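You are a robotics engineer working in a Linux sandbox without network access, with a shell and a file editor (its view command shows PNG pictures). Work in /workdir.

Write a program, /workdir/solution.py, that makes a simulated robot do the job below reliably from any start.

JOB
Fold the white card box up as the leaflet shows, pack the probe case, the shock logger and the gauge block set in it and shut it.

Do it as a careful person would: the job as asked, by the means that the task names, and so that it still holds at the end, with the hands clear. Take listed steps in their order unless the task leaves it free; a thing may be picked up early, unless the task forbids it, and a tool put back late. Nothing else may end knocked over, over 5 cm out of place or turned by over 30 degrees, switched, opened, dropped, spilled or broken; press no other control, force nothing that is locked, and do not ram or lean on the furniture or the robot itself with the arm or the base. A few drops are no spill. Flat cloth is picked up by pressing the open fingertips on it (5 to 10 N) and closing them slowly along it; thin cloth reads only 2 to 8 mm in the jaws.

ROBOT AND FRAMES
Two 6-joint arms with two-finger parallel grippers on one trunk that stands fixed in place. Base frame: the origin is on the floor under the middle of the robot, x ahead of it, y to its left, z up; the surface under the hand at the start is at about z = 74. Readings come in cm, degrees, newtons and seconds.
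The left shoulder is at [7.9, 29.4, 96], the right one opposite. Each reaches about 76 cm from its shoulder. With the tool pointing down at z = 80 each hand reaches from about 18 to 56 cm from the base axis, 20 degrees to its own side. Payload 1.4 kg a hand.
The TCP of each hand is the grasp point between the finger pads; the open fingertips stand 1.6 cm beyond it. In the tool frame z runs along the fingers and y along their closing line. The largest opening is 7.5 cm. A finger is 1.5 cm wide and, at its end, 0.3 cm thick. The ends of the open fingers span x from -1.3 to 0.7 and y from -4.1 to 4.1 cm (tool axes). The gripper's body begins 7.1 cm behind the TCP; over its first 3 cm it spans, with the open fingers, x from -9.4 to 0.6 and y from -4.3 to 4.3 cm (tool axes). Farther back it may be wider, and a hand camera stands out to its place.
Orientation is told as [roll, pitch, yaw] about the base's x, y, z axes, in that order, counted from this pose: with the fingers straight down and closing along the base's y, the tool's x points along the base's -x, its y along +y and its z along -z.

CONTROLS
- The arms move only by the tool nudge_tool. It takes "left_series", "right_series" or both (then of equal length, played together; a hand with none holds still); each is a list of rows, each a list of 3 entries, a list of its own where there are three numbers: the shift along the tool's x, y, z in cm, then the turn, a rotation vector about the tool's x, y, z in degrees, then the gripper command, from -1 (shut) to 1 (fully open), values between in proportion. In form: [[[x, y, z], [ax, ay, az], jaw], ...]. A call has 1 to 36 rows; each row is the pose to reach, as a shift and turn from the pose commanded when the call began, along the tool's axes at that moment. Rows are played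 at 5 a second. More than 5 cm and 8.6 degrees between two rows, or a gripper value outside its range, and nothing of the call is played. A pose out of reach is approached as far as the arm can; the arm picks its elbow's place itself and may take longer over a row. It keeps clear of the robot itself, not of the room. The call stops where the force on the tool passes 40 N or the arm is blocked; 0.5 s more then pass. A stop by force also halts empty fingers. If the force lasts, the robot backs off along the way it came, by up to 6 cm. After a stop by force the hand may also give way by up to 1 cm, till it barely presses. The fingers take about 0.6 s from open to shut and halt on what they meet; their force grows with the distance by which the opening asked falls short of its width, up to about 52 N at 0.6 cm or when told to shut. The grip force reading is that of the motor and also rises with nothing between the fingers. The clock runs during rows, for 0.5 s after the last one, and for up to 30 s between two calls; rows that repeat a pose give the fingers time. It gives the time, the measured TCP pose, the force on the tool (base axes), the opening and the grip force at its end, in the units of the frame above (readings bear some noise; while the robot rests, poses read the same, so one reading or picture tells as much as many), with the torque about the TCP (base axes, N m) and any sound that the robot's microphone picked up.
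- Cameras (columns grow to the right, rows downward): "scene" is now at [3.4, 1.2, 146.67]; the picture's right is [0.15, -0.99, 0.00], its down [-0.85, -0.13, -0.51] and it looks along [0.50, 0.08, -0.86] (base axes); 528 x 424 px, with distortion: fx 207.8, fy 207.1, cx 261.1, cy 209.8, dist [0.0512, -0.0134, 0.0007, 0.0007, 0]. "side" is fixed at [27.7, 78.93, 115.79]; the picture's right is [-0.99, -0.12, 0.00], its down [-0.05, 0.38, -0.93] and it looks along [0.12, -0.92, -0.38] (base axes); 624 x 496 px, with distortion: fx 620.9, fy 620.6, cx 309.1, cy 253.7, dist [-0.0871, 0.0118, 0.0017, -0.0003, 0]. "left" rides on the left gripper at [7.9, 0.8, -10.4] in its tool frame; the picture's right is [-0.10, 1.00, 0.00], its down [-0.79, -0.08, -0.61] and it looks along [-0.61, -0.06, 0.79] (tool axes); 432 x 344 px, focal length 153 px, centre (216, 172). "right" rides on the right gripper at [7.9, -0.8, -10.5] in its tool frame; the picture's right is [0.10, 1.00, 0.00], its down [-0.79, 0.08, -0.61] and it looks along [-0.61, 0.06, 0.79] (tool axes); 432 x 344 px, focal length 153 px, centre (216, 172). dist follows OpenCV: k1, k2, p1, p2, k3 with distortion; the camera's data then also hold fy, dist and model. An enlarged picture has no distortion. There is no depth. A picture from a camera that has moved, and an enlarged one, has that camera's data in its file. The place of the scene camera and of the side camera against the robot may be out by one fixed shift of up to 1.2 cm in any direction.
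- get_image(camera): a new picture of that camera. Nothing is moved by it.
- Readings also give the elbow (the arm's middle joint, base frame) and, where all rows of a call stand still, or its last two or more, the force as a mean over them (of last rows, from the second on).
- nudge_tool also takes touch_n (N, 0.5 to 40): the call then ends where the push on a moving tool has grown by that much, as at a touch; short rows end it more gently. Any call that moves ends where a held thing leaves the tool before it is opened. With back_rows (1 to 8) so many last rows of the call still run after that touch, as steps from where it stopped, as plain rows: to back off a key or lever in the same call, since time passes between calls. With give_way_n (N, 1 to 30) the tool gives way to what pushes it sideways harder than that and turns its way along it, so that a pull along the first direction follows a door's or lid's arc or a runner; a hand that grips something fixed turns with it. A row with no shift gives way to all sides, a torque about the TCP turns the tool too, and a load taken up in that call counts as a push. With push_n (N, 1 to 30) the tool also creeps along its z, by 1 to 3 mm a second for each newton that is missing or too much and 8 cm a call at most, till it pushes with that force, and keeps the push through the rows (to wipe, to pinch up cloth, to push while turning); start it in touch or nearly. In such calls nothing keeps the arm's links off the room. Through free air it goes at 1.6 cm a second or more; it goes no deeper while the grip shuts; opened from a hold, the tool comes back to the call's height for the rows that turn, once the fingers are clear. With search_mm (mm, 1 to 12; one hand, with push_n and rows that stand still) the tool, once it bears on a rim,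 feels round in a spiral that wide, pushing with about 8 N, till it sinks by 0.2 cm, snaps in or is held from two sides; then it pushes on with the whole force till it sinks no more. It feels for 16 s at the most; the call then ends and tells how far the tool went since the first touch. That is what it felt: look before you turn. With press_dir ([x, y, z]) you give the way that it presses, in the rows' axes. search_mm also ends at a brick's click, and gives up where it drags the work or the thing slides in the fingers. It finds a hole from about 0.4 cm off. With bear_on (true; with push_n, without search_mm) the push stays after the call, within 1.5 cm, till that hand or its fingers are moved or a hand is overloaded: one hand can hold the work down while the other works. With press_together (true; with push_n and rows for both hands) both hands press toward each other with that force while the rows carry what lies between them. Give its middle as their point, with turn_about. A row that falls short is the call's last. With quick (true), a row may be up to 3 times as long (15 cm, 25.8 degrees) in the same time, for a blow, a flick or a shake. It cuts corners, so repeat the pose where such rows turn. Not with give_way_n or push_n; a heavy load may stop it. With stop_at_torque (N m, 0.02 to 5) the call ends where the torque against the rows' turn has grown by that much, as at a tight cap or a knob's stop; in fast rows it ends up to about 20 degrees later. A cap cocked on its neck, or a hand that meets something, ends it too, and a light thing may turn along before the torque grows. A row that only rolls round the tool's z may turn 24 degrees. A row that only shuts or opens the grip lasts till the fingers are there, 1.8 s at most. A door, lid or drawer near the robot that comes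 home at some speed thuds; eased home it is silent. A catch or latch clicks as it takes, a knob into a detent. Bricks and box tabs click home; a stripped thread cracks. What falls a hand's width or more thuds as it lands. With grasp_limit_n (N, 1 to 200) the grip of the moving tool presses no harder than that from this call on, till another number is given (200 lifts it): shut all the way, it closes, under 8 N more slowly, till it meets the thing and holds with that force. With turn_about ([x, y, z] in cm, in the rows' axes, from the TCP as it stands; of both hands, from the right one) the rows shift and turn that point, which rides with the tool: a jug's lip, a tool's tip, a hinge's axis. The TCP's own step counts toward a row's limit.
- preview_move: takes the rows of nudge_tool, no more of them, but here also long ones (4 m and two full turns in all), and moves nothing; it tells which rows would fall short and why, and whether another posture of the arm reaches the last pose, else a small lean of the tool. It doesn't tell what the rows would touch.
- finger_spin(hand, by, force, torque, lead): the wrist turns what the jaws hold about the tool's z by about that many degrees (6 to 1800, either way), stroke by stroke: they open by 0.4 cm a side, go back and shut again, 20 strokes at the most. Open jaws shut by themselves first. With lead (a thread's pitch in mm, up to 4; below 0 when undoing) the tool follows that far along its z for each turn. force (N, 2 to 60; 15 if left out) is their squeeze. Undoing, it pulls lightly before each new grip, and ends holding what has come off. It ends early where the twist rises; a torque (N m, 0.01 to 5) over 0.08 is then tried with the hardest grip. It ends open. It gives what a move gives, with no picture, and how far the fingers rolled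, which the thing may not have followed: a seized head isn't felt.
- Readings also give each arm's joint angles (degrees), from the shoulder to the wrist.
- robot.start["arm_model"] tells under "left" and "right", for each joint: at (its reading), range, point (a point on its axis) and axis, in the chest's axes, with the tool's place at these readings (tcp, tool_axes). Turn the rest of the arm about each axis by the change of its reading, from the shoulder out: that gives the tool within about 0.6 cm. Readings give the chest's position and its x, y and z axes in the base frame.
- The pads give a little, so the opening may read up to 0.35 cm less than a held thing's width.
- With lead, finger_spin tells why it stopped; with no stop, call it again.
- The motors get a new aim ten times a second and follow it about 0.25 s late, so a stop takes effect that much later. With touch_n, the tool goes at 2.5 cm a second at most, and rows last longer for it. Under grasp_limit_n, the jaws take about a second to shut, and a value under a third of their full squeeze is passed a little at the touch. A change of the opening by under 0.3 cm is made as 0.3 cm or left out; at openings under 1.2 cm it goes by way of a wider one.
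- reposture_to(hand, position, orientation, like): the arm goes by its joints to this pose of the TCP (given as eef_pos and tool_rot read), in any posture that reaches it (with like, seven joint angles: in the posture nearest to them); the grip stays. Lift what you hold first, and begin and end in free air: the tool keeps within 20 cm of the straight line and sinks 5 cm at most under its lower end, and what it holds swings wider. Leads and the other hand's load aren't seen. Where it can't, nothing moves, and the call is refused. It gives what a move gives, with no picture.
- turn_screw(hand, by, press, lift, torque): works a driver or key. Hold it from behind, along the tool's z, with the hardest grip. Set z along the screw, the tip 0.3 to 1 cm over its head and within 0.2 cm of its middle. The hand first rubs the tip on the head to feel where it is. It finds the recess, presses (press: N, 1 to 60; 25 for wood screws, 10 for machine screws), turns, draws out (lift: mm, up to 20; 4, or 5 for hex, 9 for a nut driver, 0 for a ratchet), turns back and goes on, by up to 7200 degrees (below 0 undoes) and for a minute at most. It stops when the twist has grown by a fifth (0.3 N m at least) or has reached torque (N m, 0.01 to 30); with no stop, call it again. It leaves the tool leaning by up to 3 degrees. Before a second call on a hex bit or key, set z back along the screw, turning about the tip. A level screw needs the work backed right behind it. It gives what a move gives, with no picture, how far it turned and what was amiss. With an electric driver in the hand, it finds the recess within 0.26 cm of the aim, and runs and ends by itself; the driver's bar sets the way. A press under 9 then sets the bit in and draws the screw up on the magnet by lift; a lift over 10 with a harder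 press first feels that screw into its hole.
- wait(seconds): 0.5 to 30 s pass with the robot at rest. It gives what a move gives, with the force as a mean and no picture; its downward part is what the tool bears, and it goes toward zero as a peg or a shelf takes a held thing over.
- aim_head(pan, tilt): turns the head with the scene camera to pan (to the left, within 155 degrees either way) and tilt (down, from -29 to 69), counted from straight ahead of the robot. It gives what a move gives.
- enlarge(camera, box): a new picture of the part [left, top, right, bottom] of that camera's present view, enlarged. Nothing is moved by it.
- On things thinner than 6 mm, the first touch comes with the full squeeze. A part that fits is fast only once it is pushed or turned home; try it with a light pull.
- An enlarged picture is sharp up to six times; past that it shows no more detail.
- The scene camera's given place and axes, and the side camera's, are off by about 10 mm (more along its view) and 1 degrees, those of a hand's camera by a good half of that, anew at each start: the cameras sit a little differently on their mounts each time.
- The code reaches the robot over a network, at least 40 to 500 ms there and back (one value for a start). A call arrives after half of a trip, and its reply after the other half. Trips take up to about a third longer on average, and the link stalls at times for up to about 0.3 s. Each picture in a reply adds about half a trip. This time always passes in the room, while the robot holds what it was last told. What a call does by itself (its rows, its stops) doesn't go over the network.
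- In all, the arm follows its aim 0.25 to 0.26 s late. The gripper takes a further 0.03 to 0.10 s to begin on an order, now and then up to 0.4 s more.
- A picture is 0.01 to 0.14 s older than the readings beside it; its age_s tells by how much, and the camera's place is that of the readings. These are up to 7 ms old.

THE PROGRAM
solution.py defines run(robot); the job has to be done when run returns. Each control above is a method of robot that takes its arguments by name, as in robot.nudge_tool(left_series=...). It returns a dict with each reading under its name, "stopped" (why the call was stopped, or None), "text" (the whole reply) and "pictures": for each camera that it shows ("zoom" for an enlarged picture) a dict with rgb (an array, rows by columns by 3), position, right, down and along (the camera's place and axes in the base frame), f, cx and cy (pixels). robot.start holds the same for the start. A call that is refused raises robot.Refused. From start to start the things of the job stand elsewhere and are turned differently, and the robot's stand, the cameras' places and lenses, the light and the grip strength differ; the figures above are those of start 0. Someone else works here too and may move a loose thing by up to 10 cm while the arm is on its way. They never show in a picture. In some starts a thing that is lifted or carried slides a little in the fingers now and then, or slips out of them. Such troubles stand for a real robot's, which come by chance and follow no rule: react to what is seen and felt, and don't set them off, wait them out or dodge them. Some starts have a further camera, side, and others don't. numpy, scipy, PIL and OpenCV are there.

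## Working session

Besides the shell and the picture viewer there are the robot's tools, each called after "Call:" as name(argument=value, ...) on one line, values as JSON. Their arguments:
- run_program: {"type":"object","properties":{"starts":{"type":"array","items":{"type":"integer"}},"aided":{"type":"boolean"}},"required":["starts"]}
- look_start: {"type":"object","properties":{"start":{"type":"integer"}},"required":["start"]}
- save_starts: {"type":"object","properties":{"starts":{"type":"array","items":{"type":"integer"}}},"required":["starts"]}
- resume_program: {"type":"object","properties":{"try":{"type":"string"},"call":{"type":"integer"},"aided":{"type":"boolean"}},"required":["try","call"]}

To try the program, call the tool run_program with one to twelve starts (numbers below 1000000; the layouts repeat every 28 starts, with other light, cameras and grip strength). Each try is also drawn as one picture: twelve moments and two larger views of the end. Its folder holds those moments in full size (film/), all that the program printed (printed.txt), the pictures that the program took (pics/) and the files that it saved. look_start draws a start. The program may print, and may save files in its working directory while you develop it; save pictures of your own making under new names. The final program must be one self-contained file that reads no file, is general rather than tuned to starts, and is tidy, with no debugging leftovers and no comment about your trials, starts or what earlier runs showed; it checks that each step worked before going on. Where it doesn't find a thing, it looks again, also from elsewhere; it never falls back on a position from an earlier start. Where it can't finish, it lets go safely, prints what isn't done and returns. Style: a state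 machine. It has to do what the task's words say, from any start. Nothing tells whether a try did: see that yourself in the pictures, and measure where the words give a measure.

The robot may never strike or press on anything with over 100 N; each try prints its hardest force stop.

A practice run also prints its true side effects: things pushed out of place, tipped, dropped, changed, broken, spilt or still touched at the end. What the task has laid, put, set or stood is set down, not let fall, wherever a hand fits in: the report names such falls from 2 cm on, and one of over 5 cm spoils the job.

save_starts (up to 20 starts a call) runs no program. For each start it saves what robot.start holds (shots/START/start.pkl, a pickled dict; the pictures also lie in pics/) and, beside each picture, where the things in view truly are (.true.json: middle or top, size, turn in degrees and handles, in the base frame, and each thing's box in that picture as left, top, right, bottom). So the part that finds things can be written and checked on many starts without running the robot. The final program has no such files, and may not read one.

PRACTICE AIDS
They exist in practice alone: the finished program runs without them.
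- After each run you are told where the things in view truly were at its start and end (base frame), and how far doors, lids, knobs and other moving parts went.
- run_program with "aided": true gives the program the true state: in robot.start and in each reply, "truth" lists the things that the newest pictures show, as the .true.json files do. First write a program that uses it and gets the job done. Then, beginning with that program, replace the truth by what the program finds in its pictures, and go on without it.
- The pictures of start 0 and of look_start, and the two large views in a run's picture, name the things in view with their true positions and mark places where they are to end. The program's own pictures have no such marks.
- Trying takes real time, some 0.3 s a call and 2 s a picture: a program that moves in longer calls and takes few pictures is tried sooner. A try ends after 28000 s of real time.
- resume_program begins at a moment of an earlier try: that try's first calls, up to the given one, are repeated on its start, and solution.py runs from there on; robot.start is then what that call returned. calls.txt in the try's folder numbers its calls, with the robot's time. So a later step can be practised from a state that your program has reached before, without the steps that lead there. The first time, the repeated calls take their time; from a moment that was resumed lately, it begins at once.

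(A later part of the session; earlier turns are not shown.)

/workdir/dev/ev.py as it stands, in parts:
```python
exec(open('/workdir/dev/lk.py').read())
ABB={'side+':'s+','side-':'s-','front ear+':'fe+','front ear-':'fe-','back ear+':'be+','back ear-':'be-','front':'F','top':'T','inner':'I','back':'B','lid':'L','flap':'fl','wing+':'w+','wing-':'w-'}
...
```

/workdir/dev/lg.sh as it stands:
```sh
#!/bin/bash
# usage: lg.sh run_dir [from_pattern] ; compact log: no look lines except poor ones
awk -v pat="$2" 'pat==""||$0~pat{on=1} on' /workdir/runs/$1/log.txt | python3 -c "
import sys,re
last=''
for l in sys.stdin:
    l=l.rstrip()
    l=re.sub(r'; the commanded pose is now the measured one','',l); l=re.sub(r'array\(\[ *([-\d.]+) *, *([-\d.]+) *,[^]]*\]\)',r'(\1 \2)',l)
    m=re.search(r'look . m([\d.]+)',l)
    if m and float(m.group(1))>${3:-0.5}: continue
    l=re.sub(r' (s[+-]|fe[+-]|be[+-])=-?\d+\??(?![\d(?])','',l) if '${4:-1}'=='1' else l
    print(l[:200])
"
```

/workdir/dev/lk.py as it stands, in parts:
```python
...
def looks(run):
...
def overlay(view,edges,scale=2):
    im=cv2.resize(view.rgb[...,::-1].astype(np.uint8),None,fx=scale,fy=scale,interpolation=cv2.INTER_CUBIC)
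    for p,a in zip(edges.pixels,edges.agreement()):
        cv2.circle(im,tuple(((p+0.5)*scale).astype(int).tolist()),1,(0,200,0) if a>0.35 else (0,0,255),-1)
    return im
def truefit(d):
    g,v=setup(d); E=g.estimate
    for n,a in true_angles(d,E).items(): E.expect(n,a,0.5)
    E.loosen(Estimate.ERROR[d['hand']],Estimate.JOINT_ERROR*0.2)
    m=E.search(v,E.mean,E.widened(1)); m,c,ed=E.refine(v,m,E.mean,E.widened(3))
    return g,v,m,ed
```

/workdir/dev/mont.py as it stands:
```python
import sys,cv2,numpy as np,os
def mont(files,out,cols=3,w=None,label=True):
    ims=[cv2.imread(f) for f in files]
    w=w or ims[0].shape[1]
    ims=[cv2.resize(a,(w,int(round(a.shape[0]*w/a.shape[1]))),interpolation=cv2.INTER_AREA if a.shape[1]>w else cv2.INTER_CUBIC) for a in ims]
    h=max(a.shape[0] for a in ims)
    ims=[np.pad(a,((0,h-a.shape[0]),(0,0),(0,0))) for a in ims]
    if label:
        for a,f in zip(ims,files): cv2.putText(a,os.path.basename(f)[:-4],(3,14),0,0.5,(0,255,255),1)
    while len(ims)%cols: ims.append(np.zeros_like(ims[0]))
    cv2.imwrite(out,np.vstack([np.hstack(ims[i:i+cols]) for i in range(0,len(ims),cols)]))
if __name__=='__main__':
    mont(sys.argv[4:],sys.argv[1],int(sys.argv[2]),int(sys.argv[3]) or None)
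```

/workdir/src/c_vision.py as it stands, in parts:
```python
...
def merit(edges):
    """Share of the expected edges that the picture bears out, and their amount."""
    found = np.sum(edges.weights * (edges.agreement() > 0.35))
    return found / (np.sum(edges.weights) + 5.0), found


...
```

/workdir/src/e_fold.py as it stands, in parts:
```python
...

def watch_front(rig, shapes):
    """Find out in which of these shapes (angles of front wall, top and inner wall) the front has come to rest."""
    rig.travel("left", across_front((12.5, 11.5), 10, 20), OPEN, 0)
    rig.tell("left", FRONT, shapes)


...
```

```bash
cd /workdir; dev/lg.sh 091_start52 "checkpoint fold_front_ears" 1.0 0 | cut -c1-220 | head -90
```

```text
== checkpoint fold_front_ears call 126 t 258 real 363
258 #126 place front ear+: [ 40.4 -10.9  89.6] 0.9 -> [ 42. -10.  93.] 0.9
265 #128 lag [-0.3  0.5 -0.1  0.1 -0.7 -0.4]
266 #130 look r m0.91 box 41.6 -10.4 y90 t0 (-1.2 -0.5 -1)| s+=88 fe+=-13 be+=-13 s-=88 fe-=-14 be-=-14
268 #132 look r m0.85 box 41.6 -10.4 y90 t0 (-1.2 -0.5 -1)| s+=88 fe+=-13 be+=-13 s-=88 fe-=-14 be-=-14
276 #135 look l m0.85 box 41.6 -10.4 y90 t0 (-1.1 -0.6 -1)| s+=88 fe+=-13 be+=-13 s-=88 fe-=-14? be-=-14
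286 #138 front ear+: l [11.  10.9  2.4] [11.  10.9  2.4] w0.0 g39 F[14 -2 12] r [-5.9  4.2  0.4] [-6.  -1.7  0.4] w6.0 g0 F[-3 -1 18]  s+=93(89) fe+=40(-12) be+=-13 s-=88 fe-=-14? be-=-14
302 #141 look l m0.89 box 41.7 -10.8 y90 t0 (-1.2 -0.9 -1)| s+=88 fe+=38 be+=-13 s-=88 fe-=-14 be-=-14
306 #143 look l m0.97 box 41.7 -10.8 y90 t0 (-1.2 -0.9 -1)| s+=88 fe+=38 be+=-13 s-=88 fe-=-14? be-=-14
313 #145 front ear+: l [2.7 8.3 1. ] [2.7 8.3 1. ] w0.0 g38 F[ 0 -1  0] r [-5.9  4.2  0.4] [-6.  -1.8  0.4] w6.0 g0 F[-3  0 17]  s+=86(89) fe+=155(40) be+=-13 s-=88 fe-=-14 be-=-14
329 #148 look l m0.89 box 41.7 -10.7 y89 t0 (-1.2 -1.0 +0)| s+=85 fe+=93(100) be+=-13 s-=88 fe-=-14 be-=-14
329 #148 place front ear-: [ 40.5 -11.7  88.7] 1.2 -> [ 40. -11.  90.] 0.4
333 #150 look l m0.86 box 41.7 -10.7 y89 t0 (-1.1 -1.0 +0)| s+=85 fe+=93?(100) be+=-13 s-=88 fe-=-14 be-=-14
343 #153 front ear-: l [ 2.8 -5.6  0.9] [ 2.8 -5.6  0.9] w0.0 g38 F[3 3 0] r [-6.1  4.2  0.4] [-6.1 -1.8  0.4] w6.0 g0 F[-2  0 17]  s+=85 fe+=93(100) be+=-13 s-=86 fe-=153(-14) be-=-14
360 #156 look l m0.91 box 41.7 -10.7 y89 t0 (-1.1 -0.9 +0)| s+=85 fe+=93(101) be+=-13 s-=86(89) fe-=92(99) be-=-14
== checkpoint start_inner_wall call 157 t 364 real 518
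369 #158 place top: [ 40.6 -11.6  88.5] 0.7 -> [ 40. -11.  90.] 0.3
374 #160 look r m0.74 box 41.7 -10.7 y89 t0 (-1.3 -0.7 -1)| s+=85 fe+=93(101) be+=-13 s-=86(89) fe-=92(99) be-=-14
377 #162 look r m0.76 box 41.7 -10.7 y89 t0 (-1.2 -0.7 -1)| s+=85 fe+=93(101) be+=-13 s-=86(89) fe-=92(99) be-=-14
390 #167 look r m0.75 box 41.7 -10.6 y89 t0 (-1.3 -0.7 +0)| T=4 s+=84 fe+=93(101) be+=-13 s-=86 fe-=91(99) be-=-14
395 #168 lag [-0.1  0.   0.7 -0.3  0.1 -0. ]
396 #170 look r m0.76 box 41.7 -10.6 y89 t0 (-1.2 -0.7 +0)| T=4 s+=84 fe+=93(101) be+=-13 s-=86 fe-=91(99) be-=-14?
409 #175 look r m0.75 box 41.6 -10.6 y90 t0 (-1.2 -0.7 -1)| T=7 s+=84 fe+=93(101) be+=-13 s-=86 fe-=91(99) be-=-14
414 #176 lag [ 0.   0.4 -0.8  0.2  0.2 -0.1]
415 #178 look r m0.76 box 41.6 -10.6 y90 t0 (-1.2 -0.7 -1)| T=7 s+=84 fe+=93(101) be+=-13 s-=86 fe-=91(99) be-=-14
427 #183 look r m0.75 box 41.6 -10.5 y90 t0 (-1.3 -0.7 -1)| T=8 s+=84 fe+=93(101) be+=-13 s-=86 fe-=91(99) be-=-14
433 #185 look r m0.76 box 41.6 -10.5 y90 t0 (-1.3 -0.7 -1)| T=8 s+=84 fe+=93(101) be+=-13 s-=86 fe-=91(99) be-=-14?
   >> #188 stopped in row 4 (right hand): the held thing left the tool
446 #191 look r m0.73 box 41.6 -10.6 y90 t0 (-1.4 -0.5 -1)| T=17(1) s+=84 fe+=92(101) be+=-13 s-=86 fe-=91(99) be-=-14
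451 #193 look r m0.66 box 41.6 -10.6 y90 t0 (-1.3 -0.5 -1)| T=17(2) s+=84 fe+=92(101) be+=-13 s-=86 fe-=91(99) be-=-14
463 #198 look r m0.75 box 41.5 -11.0 y90 t0 (-1.3 -0.5 -1)| T=19(28) s+=84 fe+=92(101) be+=-13 s-=86 fe-=91(99) be-=-14
== checkpoint raise_front_wall call 198 t 463 real 669
463 #198 place front: [ 40.2 -11.5  89.1] 1.3 -> [ 40. -11.  90.] 0.7
471 #200 look r m0.84 box 41.5 -11.0 y90 t0 (-1.4 -0.6 -1)| T=19?(26) s+=84 fe+=92(101) be+=-13 s-=86 fe-=91(98) be-=-14
473 #202 look r m0.76 box 41.5 -11.0 y90 t0 (-1.4 -0.6 -1)| T=19?(26) s+=84 fe+=92(101) be+=-13 s-=86 fe-=91(98) be-=-14
480 #205 look l m0.80 box 41.5 -11.0 y90 t0 (-1.4 -0.6 -1)| T=19(24) s+=84 fe+=92(100) be+=-13 s-=86 fe-=91?(99) be-=-14
493 #214 lifted: l [4.7 4.1 5.8] [4.7 4.1 5.8] w0.0 g34 F[ 7  4 10] r [-6.1  4.6  0.4] [-6.3 -1.4  0.3] w6.0 g0 F[-1 -1 19]  F=105(0) T=46(24) I=4(0) s+=70(86) fe+=151(100) be+=-13 s-=71(86) fe-=153(9
502 #220 tell [0.53 0.35 0.37]: l [15.7  3.7 10.7] [ 8.3  3.8 12. ] w7.5 g0 F[1 1 0] r [-6.1  4.6  0.4] [-6.3 -1.4  0.3] w6.0 g0 F[-1 -1 18]  F=58(0) T=23 s+=71(86) fe+=93(100) be+=-13 s-=71(86) fe-=9
   told box 41.5 -11.0 y90 t0 (-1.1 -1.2 -2)| F=58(51) T=23(39) s+=71(86) fe+=93(101) be+=-13 s-=71(86) fe-=92(99) be-=-14
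== checkpoint roll_inner_wall call 220 t 502 real 737
514 #224 roll 47: l [10.   3.3  5. ] [6.9 3.3 8. ] w4.3 g0 F[2 4 2] r [-6.1  4.6  0.4] [-6.3 -1.4  0.3] w6.0 g0 F[-1 -1 18]  F=84(51) T=23(39) s+=71(86) fe+=93(101) be+=-13 s-=71(86) fe-=92(99) be-=-1
516 #226 roll 56: l [8.6 3.4 3.2] [4.5 3.5 7.2] w5.7 g0 F[4 2 4] r [-6.1  4.6  0.4] [-6.3 -1.4  0.3] w6.0 g0 F[-2 -1 18]  F=96(51) T=39 I=6(3) s+=72(86) fe+=113(101) be+=-13 s-=72(86) fe-=113(99) be-=
518 #228 roll 84: l [7.9 3.4 1.8] [3.4 3.5 6.1] w6.3 g1 F[2 1 6] r [-6.1  4.6  0.4] [-6.3 -1.4  0.3] w6.0 g0 F[-1 -1 19]  F=103(51) T=54(39) I=9(3) s+=71(86) fe+=145(101) be+=-13 s-=71(86) fe-=146(99)
520 #230 roll 100: l [7.6 3.5 1.9] [3.2 3.6 5.9] w6.0 g0 F[10  3 11] r [-6.1  4.6  0.4] [-6.3 -1.4  0.3] w6.0 g0 F[-1 -2 18]  F=104(51) T=56(39) I=9(3) s+=71(86) fe+=147(101) be+=-13 s-=70(86) fe-=149
522 #232 roll 115: l [7.1 3.5 2.8] [3.1 3.6 5.8] w5.0 g1 F[11  3 14] r [-6.1  4.7  0.4] [-6.3 -1.3  0.3] w6.0 g0 F[-2 -1 19]  F=104(51) T=57(39) I=9(3) s+=72(86) fe+=149(101) be+=-13 s-=71(86) fe-=149
524 #234 roll 130: l [6.6 3.5 3.7] [3.  3.6 5.8] w4.2 g0 F[11  4 17] r [-6.1  4.6  0.4] [-6.4 -1.3  0.3] w6.0 g0 F[-1 -1 19]  F=104(51) T=57(39) I=9(3) s+=72(86) fe+=150(101) be+=-13 s-=71(86) fe-=150
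525 #236 roll 145: l [6.1 3.4 4.5] [3.1 3.6 5.8] w3.2 g0 F[12  6 18] r [-6.   4.6  0.4] [-6.3 -1.3  0.3] w6.0 g0 F[-3 -1 18]  F=104(51) T=58(39) I=9(3) s+=72(86) fe+=151(101) be+=-13 s-=71(86) fe-=151
527 #238 roll 160: l [5.9 3.4 5.2] [3.4 3.5 5.9] w2.5 g9 F[ 9  6 18] r [-6.   4.6  0.4] [-6.3 -1.3  0.3] w6.0 g0 F[-1 -1 19]  F=104(51) T=59(39) I=9(3) s+=71(86) fe+=150(101) be+=-13 s-=71(86) fe-=150
531 #240 squeezed: l [3.4 3.2 5.6] [3.4 3.2 5.6] w0.0 g37 F[ 2  4 10] r [-6.   4.6  0.4] [-6.3 -1.3  0.3] w6.0 g0 F[-2 -1 19]  F=105(51) T=69(39) I=8(3) s+=70(86) fe+=158(101) be+=-13 s-=70(86) fe-=15
534 #242 loose: l [5.3 3.  6.3] [4.2 3.1 6.4] w1.0 g1 F[-4 -1  5] r [-6.   4.6  0.4] [-6.3 -1.3  0.3] w6.0 g0 F[-2 -1 18]  F=97(51) T=64(39) I=6(3) s+=71(86) fe+=137(101) be+=-13 s-=72(86) fe-=136(99)
538 #244 drawn: l [5.1 3.2 5.8] [4.1 3.3 5.9] w1.0 g1 F[-3  1 16] r [-6.   4.6  0.4] [-6.3 -1.3  0.3] w6.0 g0 F[-1 -1 17]  F=100(51) T=65(39) I=6(3) s+=75(86) fe+=144(101) be+=-13 s-=76(86) fe-=143(99
546 #247 loose: l [6.3 2.9 6.3] [5.3 3.  6.4] w1.0 g1 F[-3  0  7] r [-6.   4.6  0.4] [-6.3 -1.3  0.3] w6.0 g0 F[-1 -1 18]  F=86(51) T=73(39) I=8(3) s+=79(86) fe+=113(101) be+=-13 s-=79(86) fe-=113(99)
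550 #249 drawn: l [7.4 3.1 5.5] [6.3 3.2 5.5] w1.0 g1 F[-1  1 17] r [-6.   4.6  0.4] [-6.3 -1.3  0.3] w6.0 g0 F[-2 -1 18]  F=73(51) T=97(39) I=8(3) s+=90(86) fe+=101 be+=-13 s-=90(86) fe-=101 be-=-13
557 #252 loose: l [5.1 2.8 5.9] [4.1 2.9 6. ] w1.0 g0 F[-3 -1  3] r [-6.   4.7  0.4] [-6.3 -1.3  0.3] w6.0 g0 F[-1 -1 18]  F=84(51) T=89(39) I=6(3) s+=88 fe+=93(101) be+=-13 s-=89 fe-=93(99) be-=-13
561 #254 drawn: l [5.2 3.  5.4] [4.2 3.1 5.5] w1.0 g0 F[ 0  1 14] r [-6.1  4.6  0.4] [-6.4 -1.3  0.3] w6.0 g0 F[-1 -1 18]  F=83(51) T=94(39) I=11(3) s+=90(86) fe+=93(101) be+=-13 s-=90(86) fe-=92(99) 
570 #260 tell [0.67 0.62 0.49 0.24]: l [15.1  3.2 10.5] [ 7.8  3.5 11.8] w7.5 g0 F[-1 -1  0] r [-6.1  4.7  0.4] [-6.3 -1.3  0.3] w6.0 g0 F[-1 -1 18]  F=60(51) T=54(39) s+=88 fe+=92(101) be+=-13 s-=89 
   told box 41.6 -11.0 y90 t0 (-1.0 -2.4 -2)| F=60(42) T=54 I=2(33) s+=88 fe+=92(101) be+=-13 s-=89 fe-=93(99) be-=-13
570 #261 TROUBLE the inner wall does not stay down: l [15.2  3.2 10.5] [ 7.8  3.5 11.8] w7.5 g0 F[-1 -1  0] r [-6.1  4.7  0.4] [-6.3 -1.3  0.3] w6.0 g0 F[-1 -1 18]  F=60(42) T=54 I=2(33) s+=88 fe+=92(
587 #266 survey [ 42.8 -10.4  89. ] 0.86
596 #271 lag [-0.2 -0.8  0.9 -0.3 -0.1 -0.6]
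604 #277 survey [ 42.4 -10.4  89. ] 0.86
611 #280 lag [-0.2  0.3 -0.9  0.7 -0.1  0.3]
621 #288 survey [ 42.8 -10.4  89. ] 0.85
626 #289 lag [-0.   0.6 -0.6  0.5 -0.1  0.1]
631 #294 lag [ 0.1 -0.5  0.9 -0.3  0.1 -0.1]
real 899 t 638
```

```bash
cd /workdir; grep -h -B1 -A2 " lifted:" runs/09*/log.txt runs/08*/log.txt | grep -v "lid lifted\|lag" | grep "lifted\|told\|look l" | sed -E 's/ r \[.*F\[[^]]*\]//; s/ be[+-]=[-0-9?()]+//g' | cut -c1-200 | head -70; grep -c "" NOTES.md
```

```text
506 #222 look l m0.85 box 35.7 -16.5 y83 t0 (+0.0 -0.1 +0)| T=26 I=3 s+=88 fe+=91(100) s-=86(91) fe-=90
518 #231 lifted: l [4.3 2.6 5.6] [4.3 2.6 5.6] w0.0 g40 F[1 0 4]  F=90(0) T=78(28) I=12(0) s+=89 fe+=91(100) s-=88 fe-=94
   told box 35.7 -16.5 y83 t0 (+0.2 -0.5 +0)| F=50 T=43 I=4 s+=88 fe+=91(100) s-=88 fe-=91
513 #224 look l m0.60 box 39.0 -18.2 y89 t0 (-0.4 +0.4 +0)| T=5(47) s+=89 fe+=91(97) s-=86 fe-=96(106)
526 #233 lifted: l [6.  3.8 3.4] [6.  3.8 3.4] w0.0 g41 F[-1 -2  0]  T=5(47) s+=92 fe+=92(97) s-=86 fe-=96(106)
   told box 39.0 -18.2 y88 t0 (-0.4 +0.2 +2)| T=5(18) I=1(-4) s+=89 fe+=91(97) s-=86 fe-=96(106)
602 #279 look l m0.93 box 40.2 -21.2 y81 t0 (-0.3 +0.4 +0)| T=5(12) I=1(-10) s+=89 fe+=91(95) s-=86 fe-=96(101)
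613 #288 lifted: l [5.6 3.8 3.6] [5.6 3.8 3.6] w0.0 g46 F[-1 -3  0]  T=5(12) I=1(-10) s+=91 fe+=92(95) s-=86 fe-=96(101)
653 #312 look l m0.92 box 39.9 -21.1 y81 t0 (-0.1 +0.5 +0)| T=5(16) I=1(-4) s+=89 fe+=89?(94) s-=86 fe-=96(100)
664 #321 lifted: l [5.9 3.4 3.6] [5.9 3.4 3.6] w0.0 g42 F[ 0 -1  2]  T=5(16) I=1(-4) s+=92 fe+=90(94) s-=86 fe-=96(100)
651 #262 lifted: l [5.6 2.3 5.4] [5.6 2.3 5.4] w0.0 g40 F[2 1 7]  F=91(0) T=79(23) I=12(0) s+=89 fe+=97(91) s-=89 fe-=99(92)
   told box 35.3 -18.8 y80 t0 (+0.4 +0.5 +2)| F=51 T=43 I=4(8) s+=89 fe+=91 s-=89 fe-=99(92)
480 #205 look l m0.80 box 41.5 -11.0 y90 t0 (-1.4 -0.6 -1)| T=19(24) s+=84 fe+=92(100) s-=86 fe-=91?(99)
493 #214 lifted: l [4.7 4.1 5.8] [4.7 4.1 5.8] w0.0 g34 F[ 7  4 10]  F=105(0) T=46(24) I=4(0) s+=70(86) fe+=151(100) s-=71(86) fe-=153(99)
   told box 41.5 -11.0 y90 t0 (-1.1 -1.2 -2)| F=58(51) T=23(39) s+=71(86) fe+=93(101) s-=71(86) fe-=92(99)
449 #186 look l m0.45/104 box 39.1 -12.9 y90 t0 (+0.4 +0.3 +1)| T=28 s+=85 fe+=88 s-=88 fe-=86
464 #195 lifted: l [4.5 2.4 5.6] [4.5 2.4 5.6] w0.0 g38 F[ 0 -1  3]  F=85(0) T=78(29) I=10(0) s+=86 fe+=91 s-=87 fe-=89
471 #199 look l m0.19/38 box 39.1 -12.9 y90 t0 (+0.4 +0.3 +1)| F=47 T=43(34) s+=86 fe+=89 s-=87 fe-=89
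502 #210 look l m0.46/79 box 37.0 -18.3 y83 t0 (-0.2 +0.2 +1)| T=23 I=3 s+=85 fe+=89? s-=88 fe-=86
516 #219 lifted: l [4.8 3.1 5.4] [4.8 3.1 5.4] w0.0 g42 F[2 0 5]  F=90(0) T=74(23) I=13(3) s+=87 fe+=96(90) s-=88 fe-=90(87)
524 #223 look l m0.43/135 box 37.0 -18.3 y83 t0 (-0.2 +0.2 +1)| F=51(33) T=40(34) I=4 s+=87 fe+=90 s-=89 fe-=87
449 #178 look l m0.77 box 39.8 -11.3 y89 t0 (+0.4 +0.1 +1)| T=24(28) I=4(0) s+=89 fe+=88(92) s-=87 fe-=90(98)
465 #187 lifted: l [4.5 2.4 5.5] [4.5 2.4 5.5] w0.0 g38 F[0 0 5]  F=90(0) T=79(28) I=13(0) s+=89 fe+=90 s-=89 fe-=90(98)
   told box 39.8 -11.3 y89 t0 (+0.5 -0.3 +1)| F=50 T=44 I=4 s+=89 fe+=90 s-=89 fe-=90(98)
510 #201 look l m0.72 box 37.8 -18.8 y83 t0 (+0.1 +0.5 +0)| T=22(32) I=3 s+=88 fe+=92(97) s-=88 fe-=89?
526 #210 lifted: l [4.4 2.2 6.1] [4.4 2.2 6.1] w0.0 g39 F[-2  0  5]  F=88(0) T=74(32) I=12(0) s+=88 fe+=92(97) s-=88 fe-=90
   told box 37.8 -18.8 y83 t0 (+0.1 +0.5 +0)| F=49 T=40 I=4 s+=88 fe+=92(97) s-=88 fe-=90
458 #182 look l m0.88 box 39.4 -12.9 y90 t0 (+0.5 +0.3 +1)| T=21(24) s+=85 fe+=88 s-=90 fe-=90(95)
472 #191 lifted: l [4.5 2.1 5.6] [4.5 2.1 5.6] w0.0 g42 F[0 0 4]  F=90(0) T=81(24) I=12(0) s+=88 fe+=95(91) s-=90 fe-=90(95)
   told box 39.4 -12.9 y90 t0 (+0.6 +0.1 +1)| F=50(54) T=45(41) I=3 s+=88 fe+=89 s-=90 fe-=90(95)
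454 #178 look l m0.76 box 40.0 -11.7 y89 t0 (+0.3 +0.3 +0)| T=18 s+=89 fe+=91(100) s-=88 fe-=90
470 #187 lifted: l [4.8 2.2 5.7] [4.8 2.2 5.7] w0.0 g40 F[ 1 -1  3]  F=91(0) T=79(21) I=9(0) s+=88 fe+=97 s-=87 fe-=98(93)
   told box 40.0 -11.7 y89 t0 (+0.5 -0.0 +1)| F=51 T=44 I=2(5) s+=88 fe+=92(99) s-=87 fe-=91
505 #201 look l m0.76 box 37.9 -18.0 y84 t0 (+0.1 +0.1 +0)| T=20(23) s+=89 fe+=90(98) s-=89 fe-=86?
521 #210 lifted: l [4.7 2.5 5.4] [4.7 2.5 5.4] w0.0 g38 F[2 0 6]  F=90(0) T=82(23) I=10(0) s+=89 fe+=90(98) s-=89 fe-=90
   told box 37.9 -18.0 y84 t0 (+0.1 +0.1 +0)| F=51(2) T=45(24) I=3 s+=89 fe+=90(98) s-=89 fe-=87
474 #186 look l m0.85 box 39.8 -11.4 y89 t0 (+0.5 +0.2 +1)| T=28 s+=89 fe+=88 s-=87 fe-=92(101)
488 #195 lifted: l [4.3 2.1 5.8] [4.3 2.1 5.8] w0.0 g42 F[-1  0  4]  F=90(0) T=80(30) I=9(0) s+=89 fe+=90 s-=88 fe-=93(101)
   told box 39.8 -11.4 y89 t0 (+0.7 -0.1 +0)| F=50 T=44(40) I=2(5) s+=89 fe+=90 s-=88 fe-=93(101)
440 #193 look l m0.89 box 40.3 -13.1 y89 t0 (-0.4 +1.1 +1)| T=22(26) I=3(0) s+=86 fe+=91(95) s-=87 fe-=91(98)
452 #202 lifted: l [5.5 3.2 5.8] [5.5 3.2 5.8] w0.0 g46 F[2 1 5]  F=91(0) T=76(26) I=14(0) s+=87 fe+=95 s-=88 fe-=93(98)
   told box 40.3 -13.1 y89 t0 (+0.1 +0.8 +1)| F=50 T=41 I=4 s+=88 fe+=93 s-=88 fe-=92(98)
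446 #174 look l m0.61 box 39.5 -14.3 y89 t0 (+0.1 +0.4 +1)| T=14(37) s+=85 fe+=92(99) s-=87 fe-=90(98)
462 #183 lifted: l [5.3 2.6 5.8] [5.3 2.6 5.8] w0.0 g38 F[6 2 8]  F=91(0) T=71(37) I=10(0) s+=85 fe+=105(99) s-=86(89) fe-=112(98)
   told box 39.5 -14.3 y89 t0 (+0.3 -0.1 +1)| F=51 T=40 s+=85 fe+=93(98) s-=86 fe-=91(98)
447 #192 look l m0.82 box 41.1 -11.7 y90 t0 (-1.4 -0.7 -1)| T=22 s+=85 fe+=87(96) s-=86 fe-=91(101)
459 #201 lifted: l [4.6 4.1 5.7] [4.6 4.1 5.7] w0.0 g40 F[5 2 8]  F=91(0) T=73(23) I=14(0) s+=86 fe+=98 s-=86 fe-=98
   told box 41.1 -11.8 y90 t0 (-1.1 -0.7 -1)| F=50 T=40 I=1 s+=87 fe+=88(96) s-=87 fe-=92(99)
466 #186 look l m0.78 box 37.8 -18.2 y84 t0 (+0.2 +0.2 -1)| T=20(23) s+=89 fe+=89? s-=86 fe-=89(100)
482 #195 lifted: l [4.7 2.1 5.5] [4.7 2.1 5.5] w0.0 g42 F[2 0 5]  F=91(0) T=81(23) I=10(0) s+=88 fe+=95(90) s-=88 fe-=97
   told box 37.8 -18.1 y84 t0 (-0.1 -0.2 +0)| F=51 T=45 I=2(6) s+=88 fe+=90 s-=88 fe-=92(100)
70
```

```bash
cd /workdir; cat > /tmp/hook.py <<'E'
exec(open('/workdir/dev/lk.py').read())
ims=[]
for run,ns in (('091_start36',(194,201)),('091_start52',(167,191,198))):
    for d in looks(run):
        if d['n'] in ns:
            g,v,m,ed=truefit(d)
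            im=overlay(v,ed,2); cv2.putText(im,'%s %d T=%.0f'%(run,d['n'],d['T']['top']['now']),(5,20),0,0.7,(0,0,255),2); ims.append(im)
ims.append(ims[0]*0)
cv2.imwrite('/tmp/m.png',cv2.resize(np.vstack([np.hstack(ims[i:i+3]) for i in (0,3)]),None,fx=0.75,fy=0.75,interpolation=cv2.INTER_AREA))
E
OMP_NUM_THREADS=1 python3 /tmp/hook.py
```

```text
(no output)
```

View /tmp/m.png

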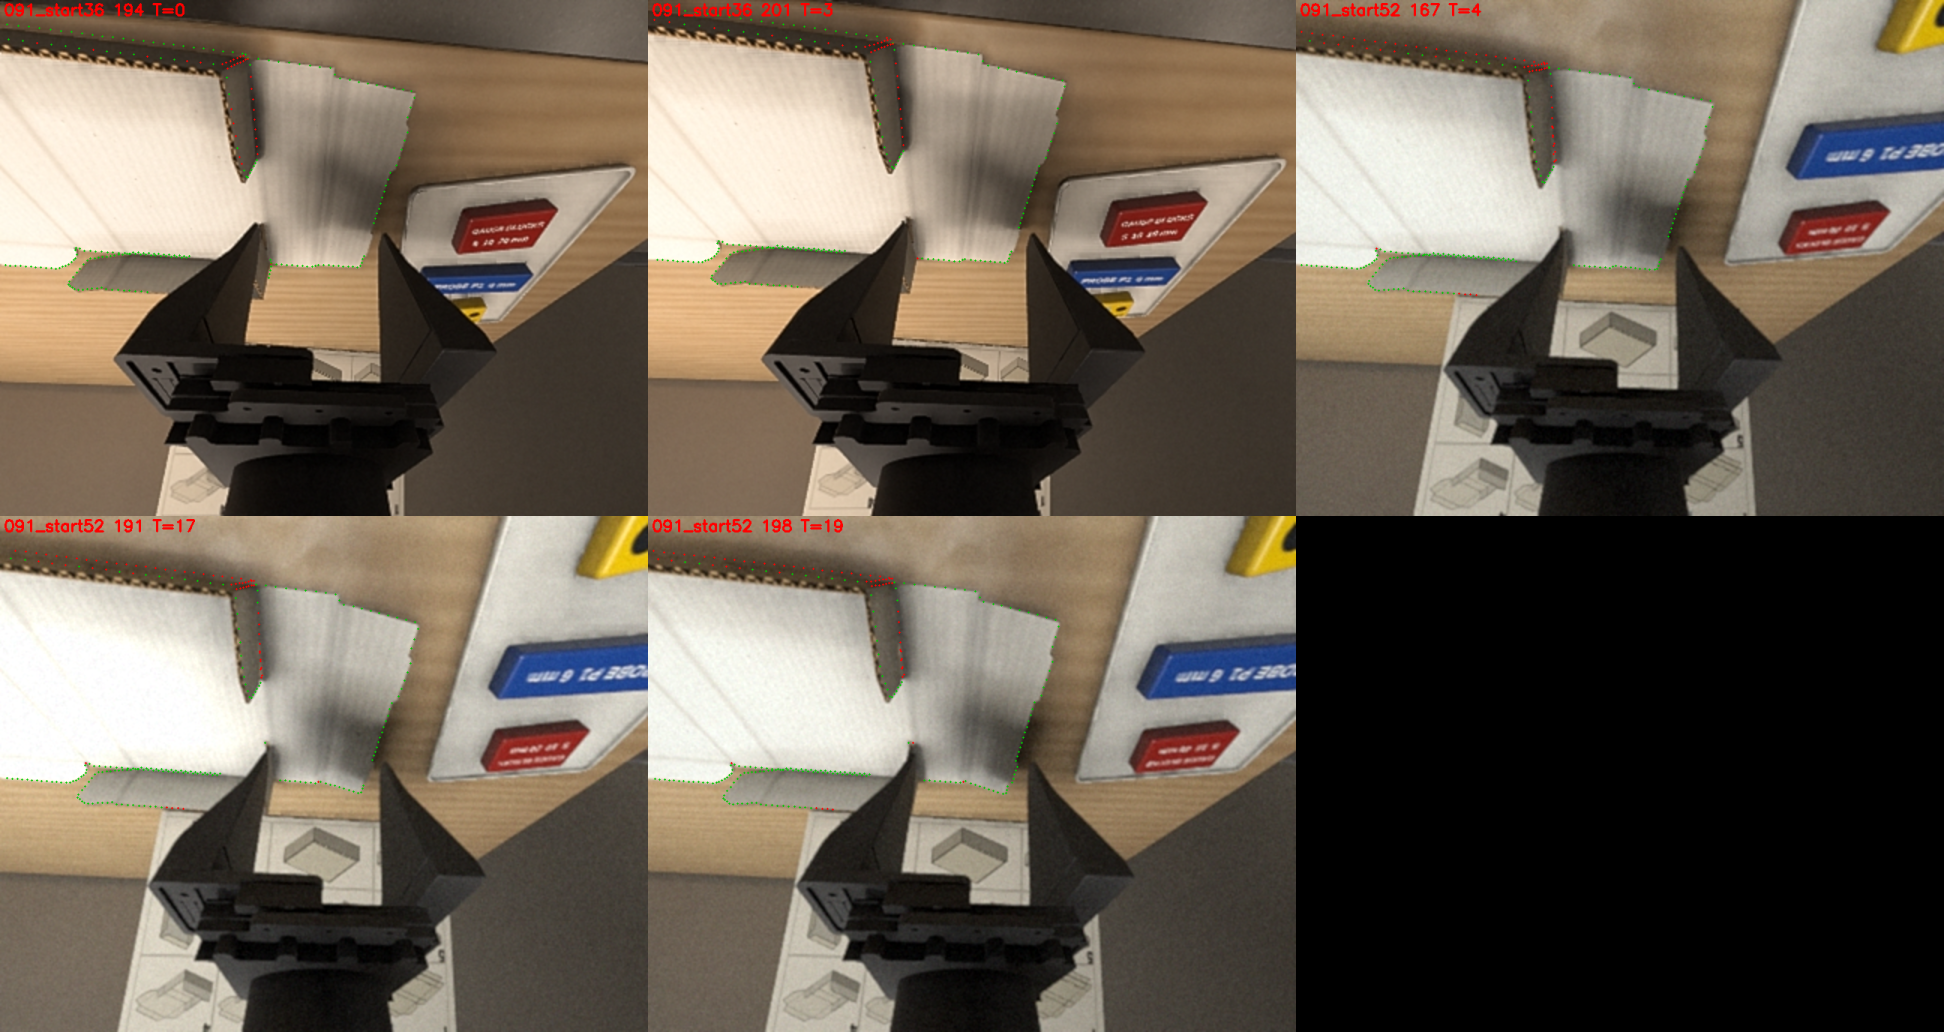

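```bash
cd /workdir; cat > /tmp/tellpic.py <<'E'
exec(open('/workdir/dev/lk.py').read())
ims=[]
for run in ('091_start32','091_start47','091_start52','091_start36'):
    for d in looks(run):
        if 'watch_front' in d['by'] and len(ims)<6:
            g,v,m,ed=truefit(d); T=d['T']
            im=overlay(v,ed,2); cv2.putText(im,'%s %d F%.0f T%.0f I%.0f m%.2f'%(run,d['n'],T['front']['now'],T['top']['now'],T['inner']['now'],merit(ed)[0]),(5,20),0,0.7,(0,0,255),2); ims.append(im)
while len(ims)<6: ims.append(ims[0]*0)
cv2.imwrite('/tmp/m.png',cv2.resize(np.vstack([np.hstack(ims[i:i+3]) for i in (0,3)]),None,fx=0.75,fy=0.75,interpolation=cv2.INTER_AREA))
E
OMP_NUM_THREADS=1 python3 /tmp/tellpic.py
```

```text
(no output)
```

View /tmp/m.png

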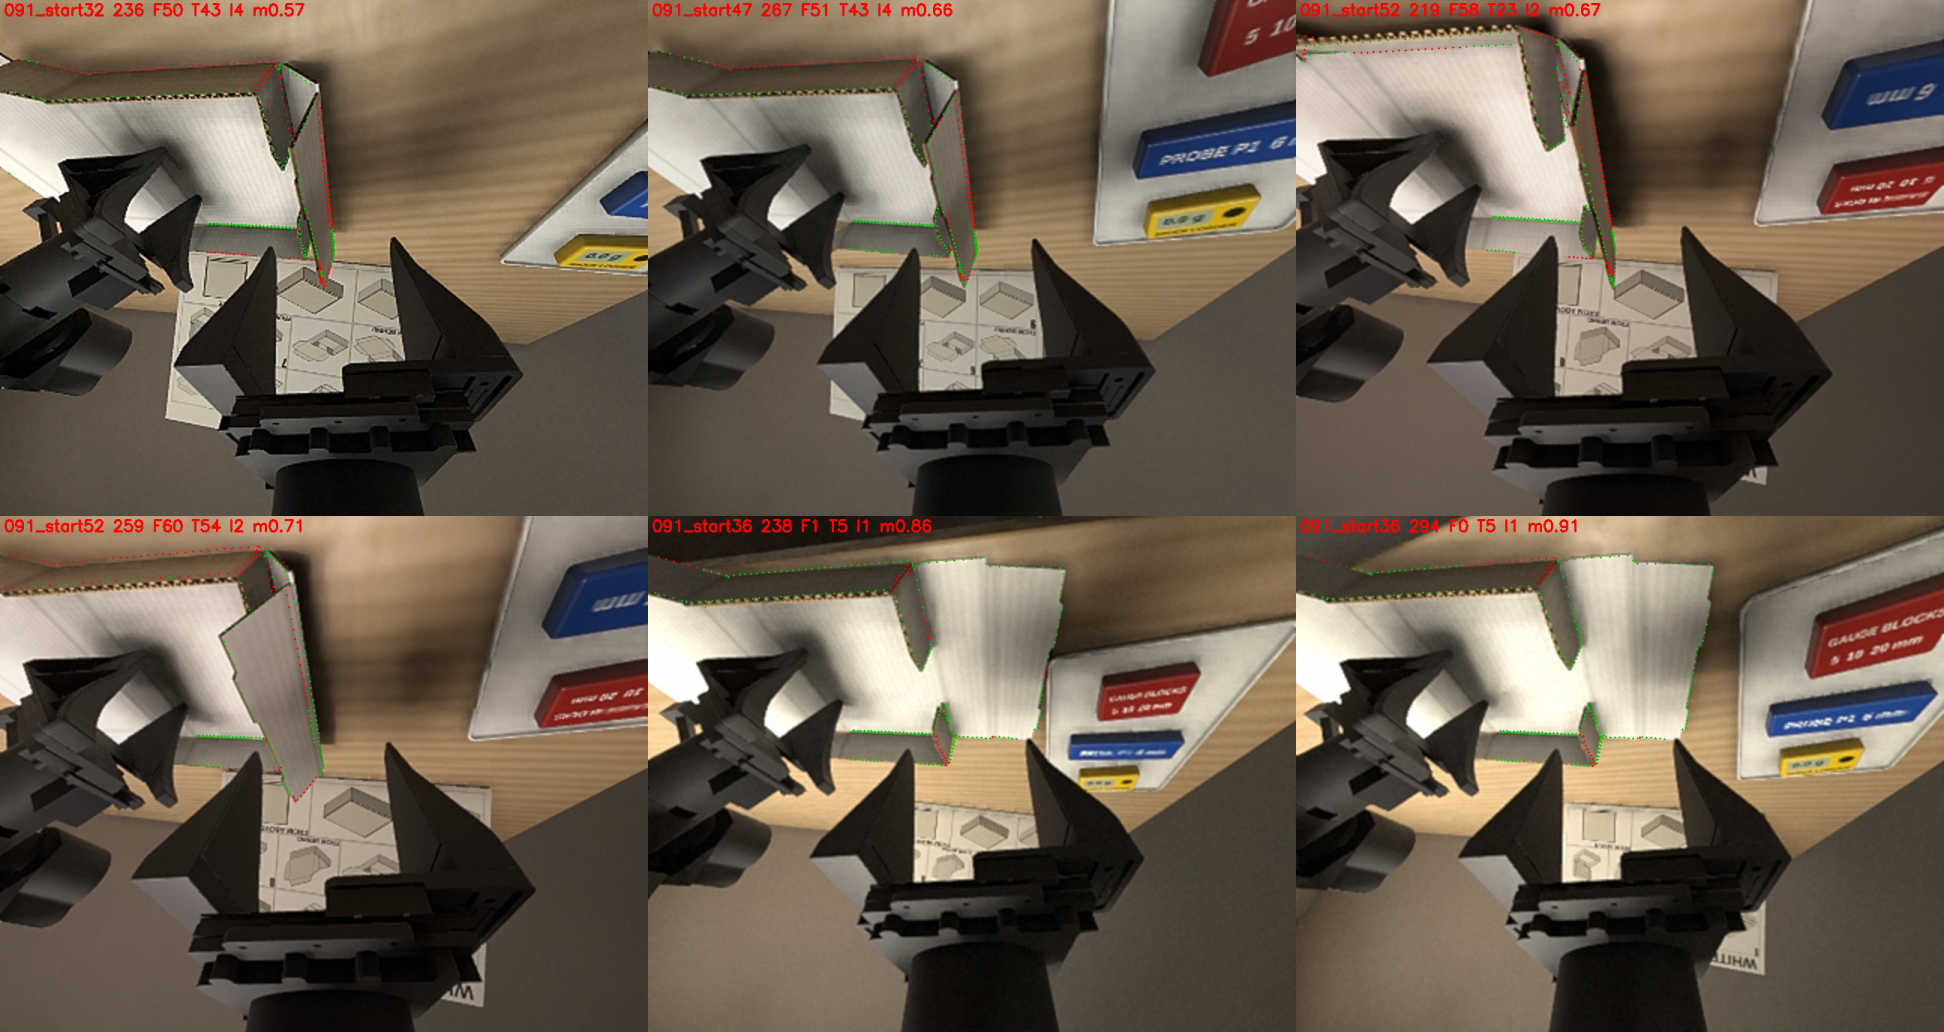

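```bash
cd /workdir; sed -n '262,300p' runs/091_start52/calls.txt | tr '\n' ';' | cut -c1-1200; echo; ls runs/091_start52/pics/*zoom.png; python3 dev/mont.py /tmp/m.png 5 380 $(ls runs/091_start52/pics/*zoom.png | tail -15); cat runs/091_start52/printed.txt
```

```text
262 581.3 s nudge_tool;263 585.9 s nudge_tool;264 587.1 s aim_head;265 587.3 s get_image;266 587.6 s enlarge;267 592.5 s nudge_tool;268 592.7 s enlarge;269 594.2 s nudge_tool;270 594.4 s enlarge;271 596.5 s nudge_tool;272 597.7 s wait;273 597.9 s enlarge;274 602.8 s nudge_tool;275 604.1 s aim_head;276 604.5 s get_image;277 604.7 s enlarge;278 609.7 s nudge_tool;279 609.9 s enlarge;280 611.4 s nudge_tool;281 612.5 s wait;282 612.7 s enlarge;283 614.9 s nudge_tool;284 615.0 s enlarge;285 620.0 s nudge_tool;286 621.2 s aim_head;287 621.4 s get_image;288 621.6 s enlarge;289 626.6 s nudge_tool;290 627.9 s wait;291 628.0 s enlarge;292 629.6 s nudge_tool;293 629.7 s enlarge;294 631.9 s nudge_tool;295 633.1 s wait;296 633.2 s enlarge;297 638.1 s nudge_tool;

runs/091_start52/pics/005_zoom.png
runs/091_start52/pics/008_zoom.png
runs/091_start52/pics/017_zoom.png
runs/091_start52/pics/305_zoom.png
runs/091_start52/pics/307_zoom.png
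runs/091_start52/pics/309_zoom.png
runs/091_start52/pics/312_zoom.png
runs/091_start52/pics/316_zoom.png
runs/091_start52/pics/318_zoom.png
runs/091_start52/pics/321_zoom.png
runs/091_start52/pics/323_zoom.png
runs/091_start52/pics/327_zoom.png
runs/091_start52/pics/330_zoom.png
runs/091_start52/pics/332_zoom.png
runs/091_start52/pics/335_zoom.png
Could not recover: the box is not where it was.
Could not recover: the box is not where it was.
Could not recover: the box is not where it was.
Not done from this step on: roll inner wall (the inner wall does not stay down).
```

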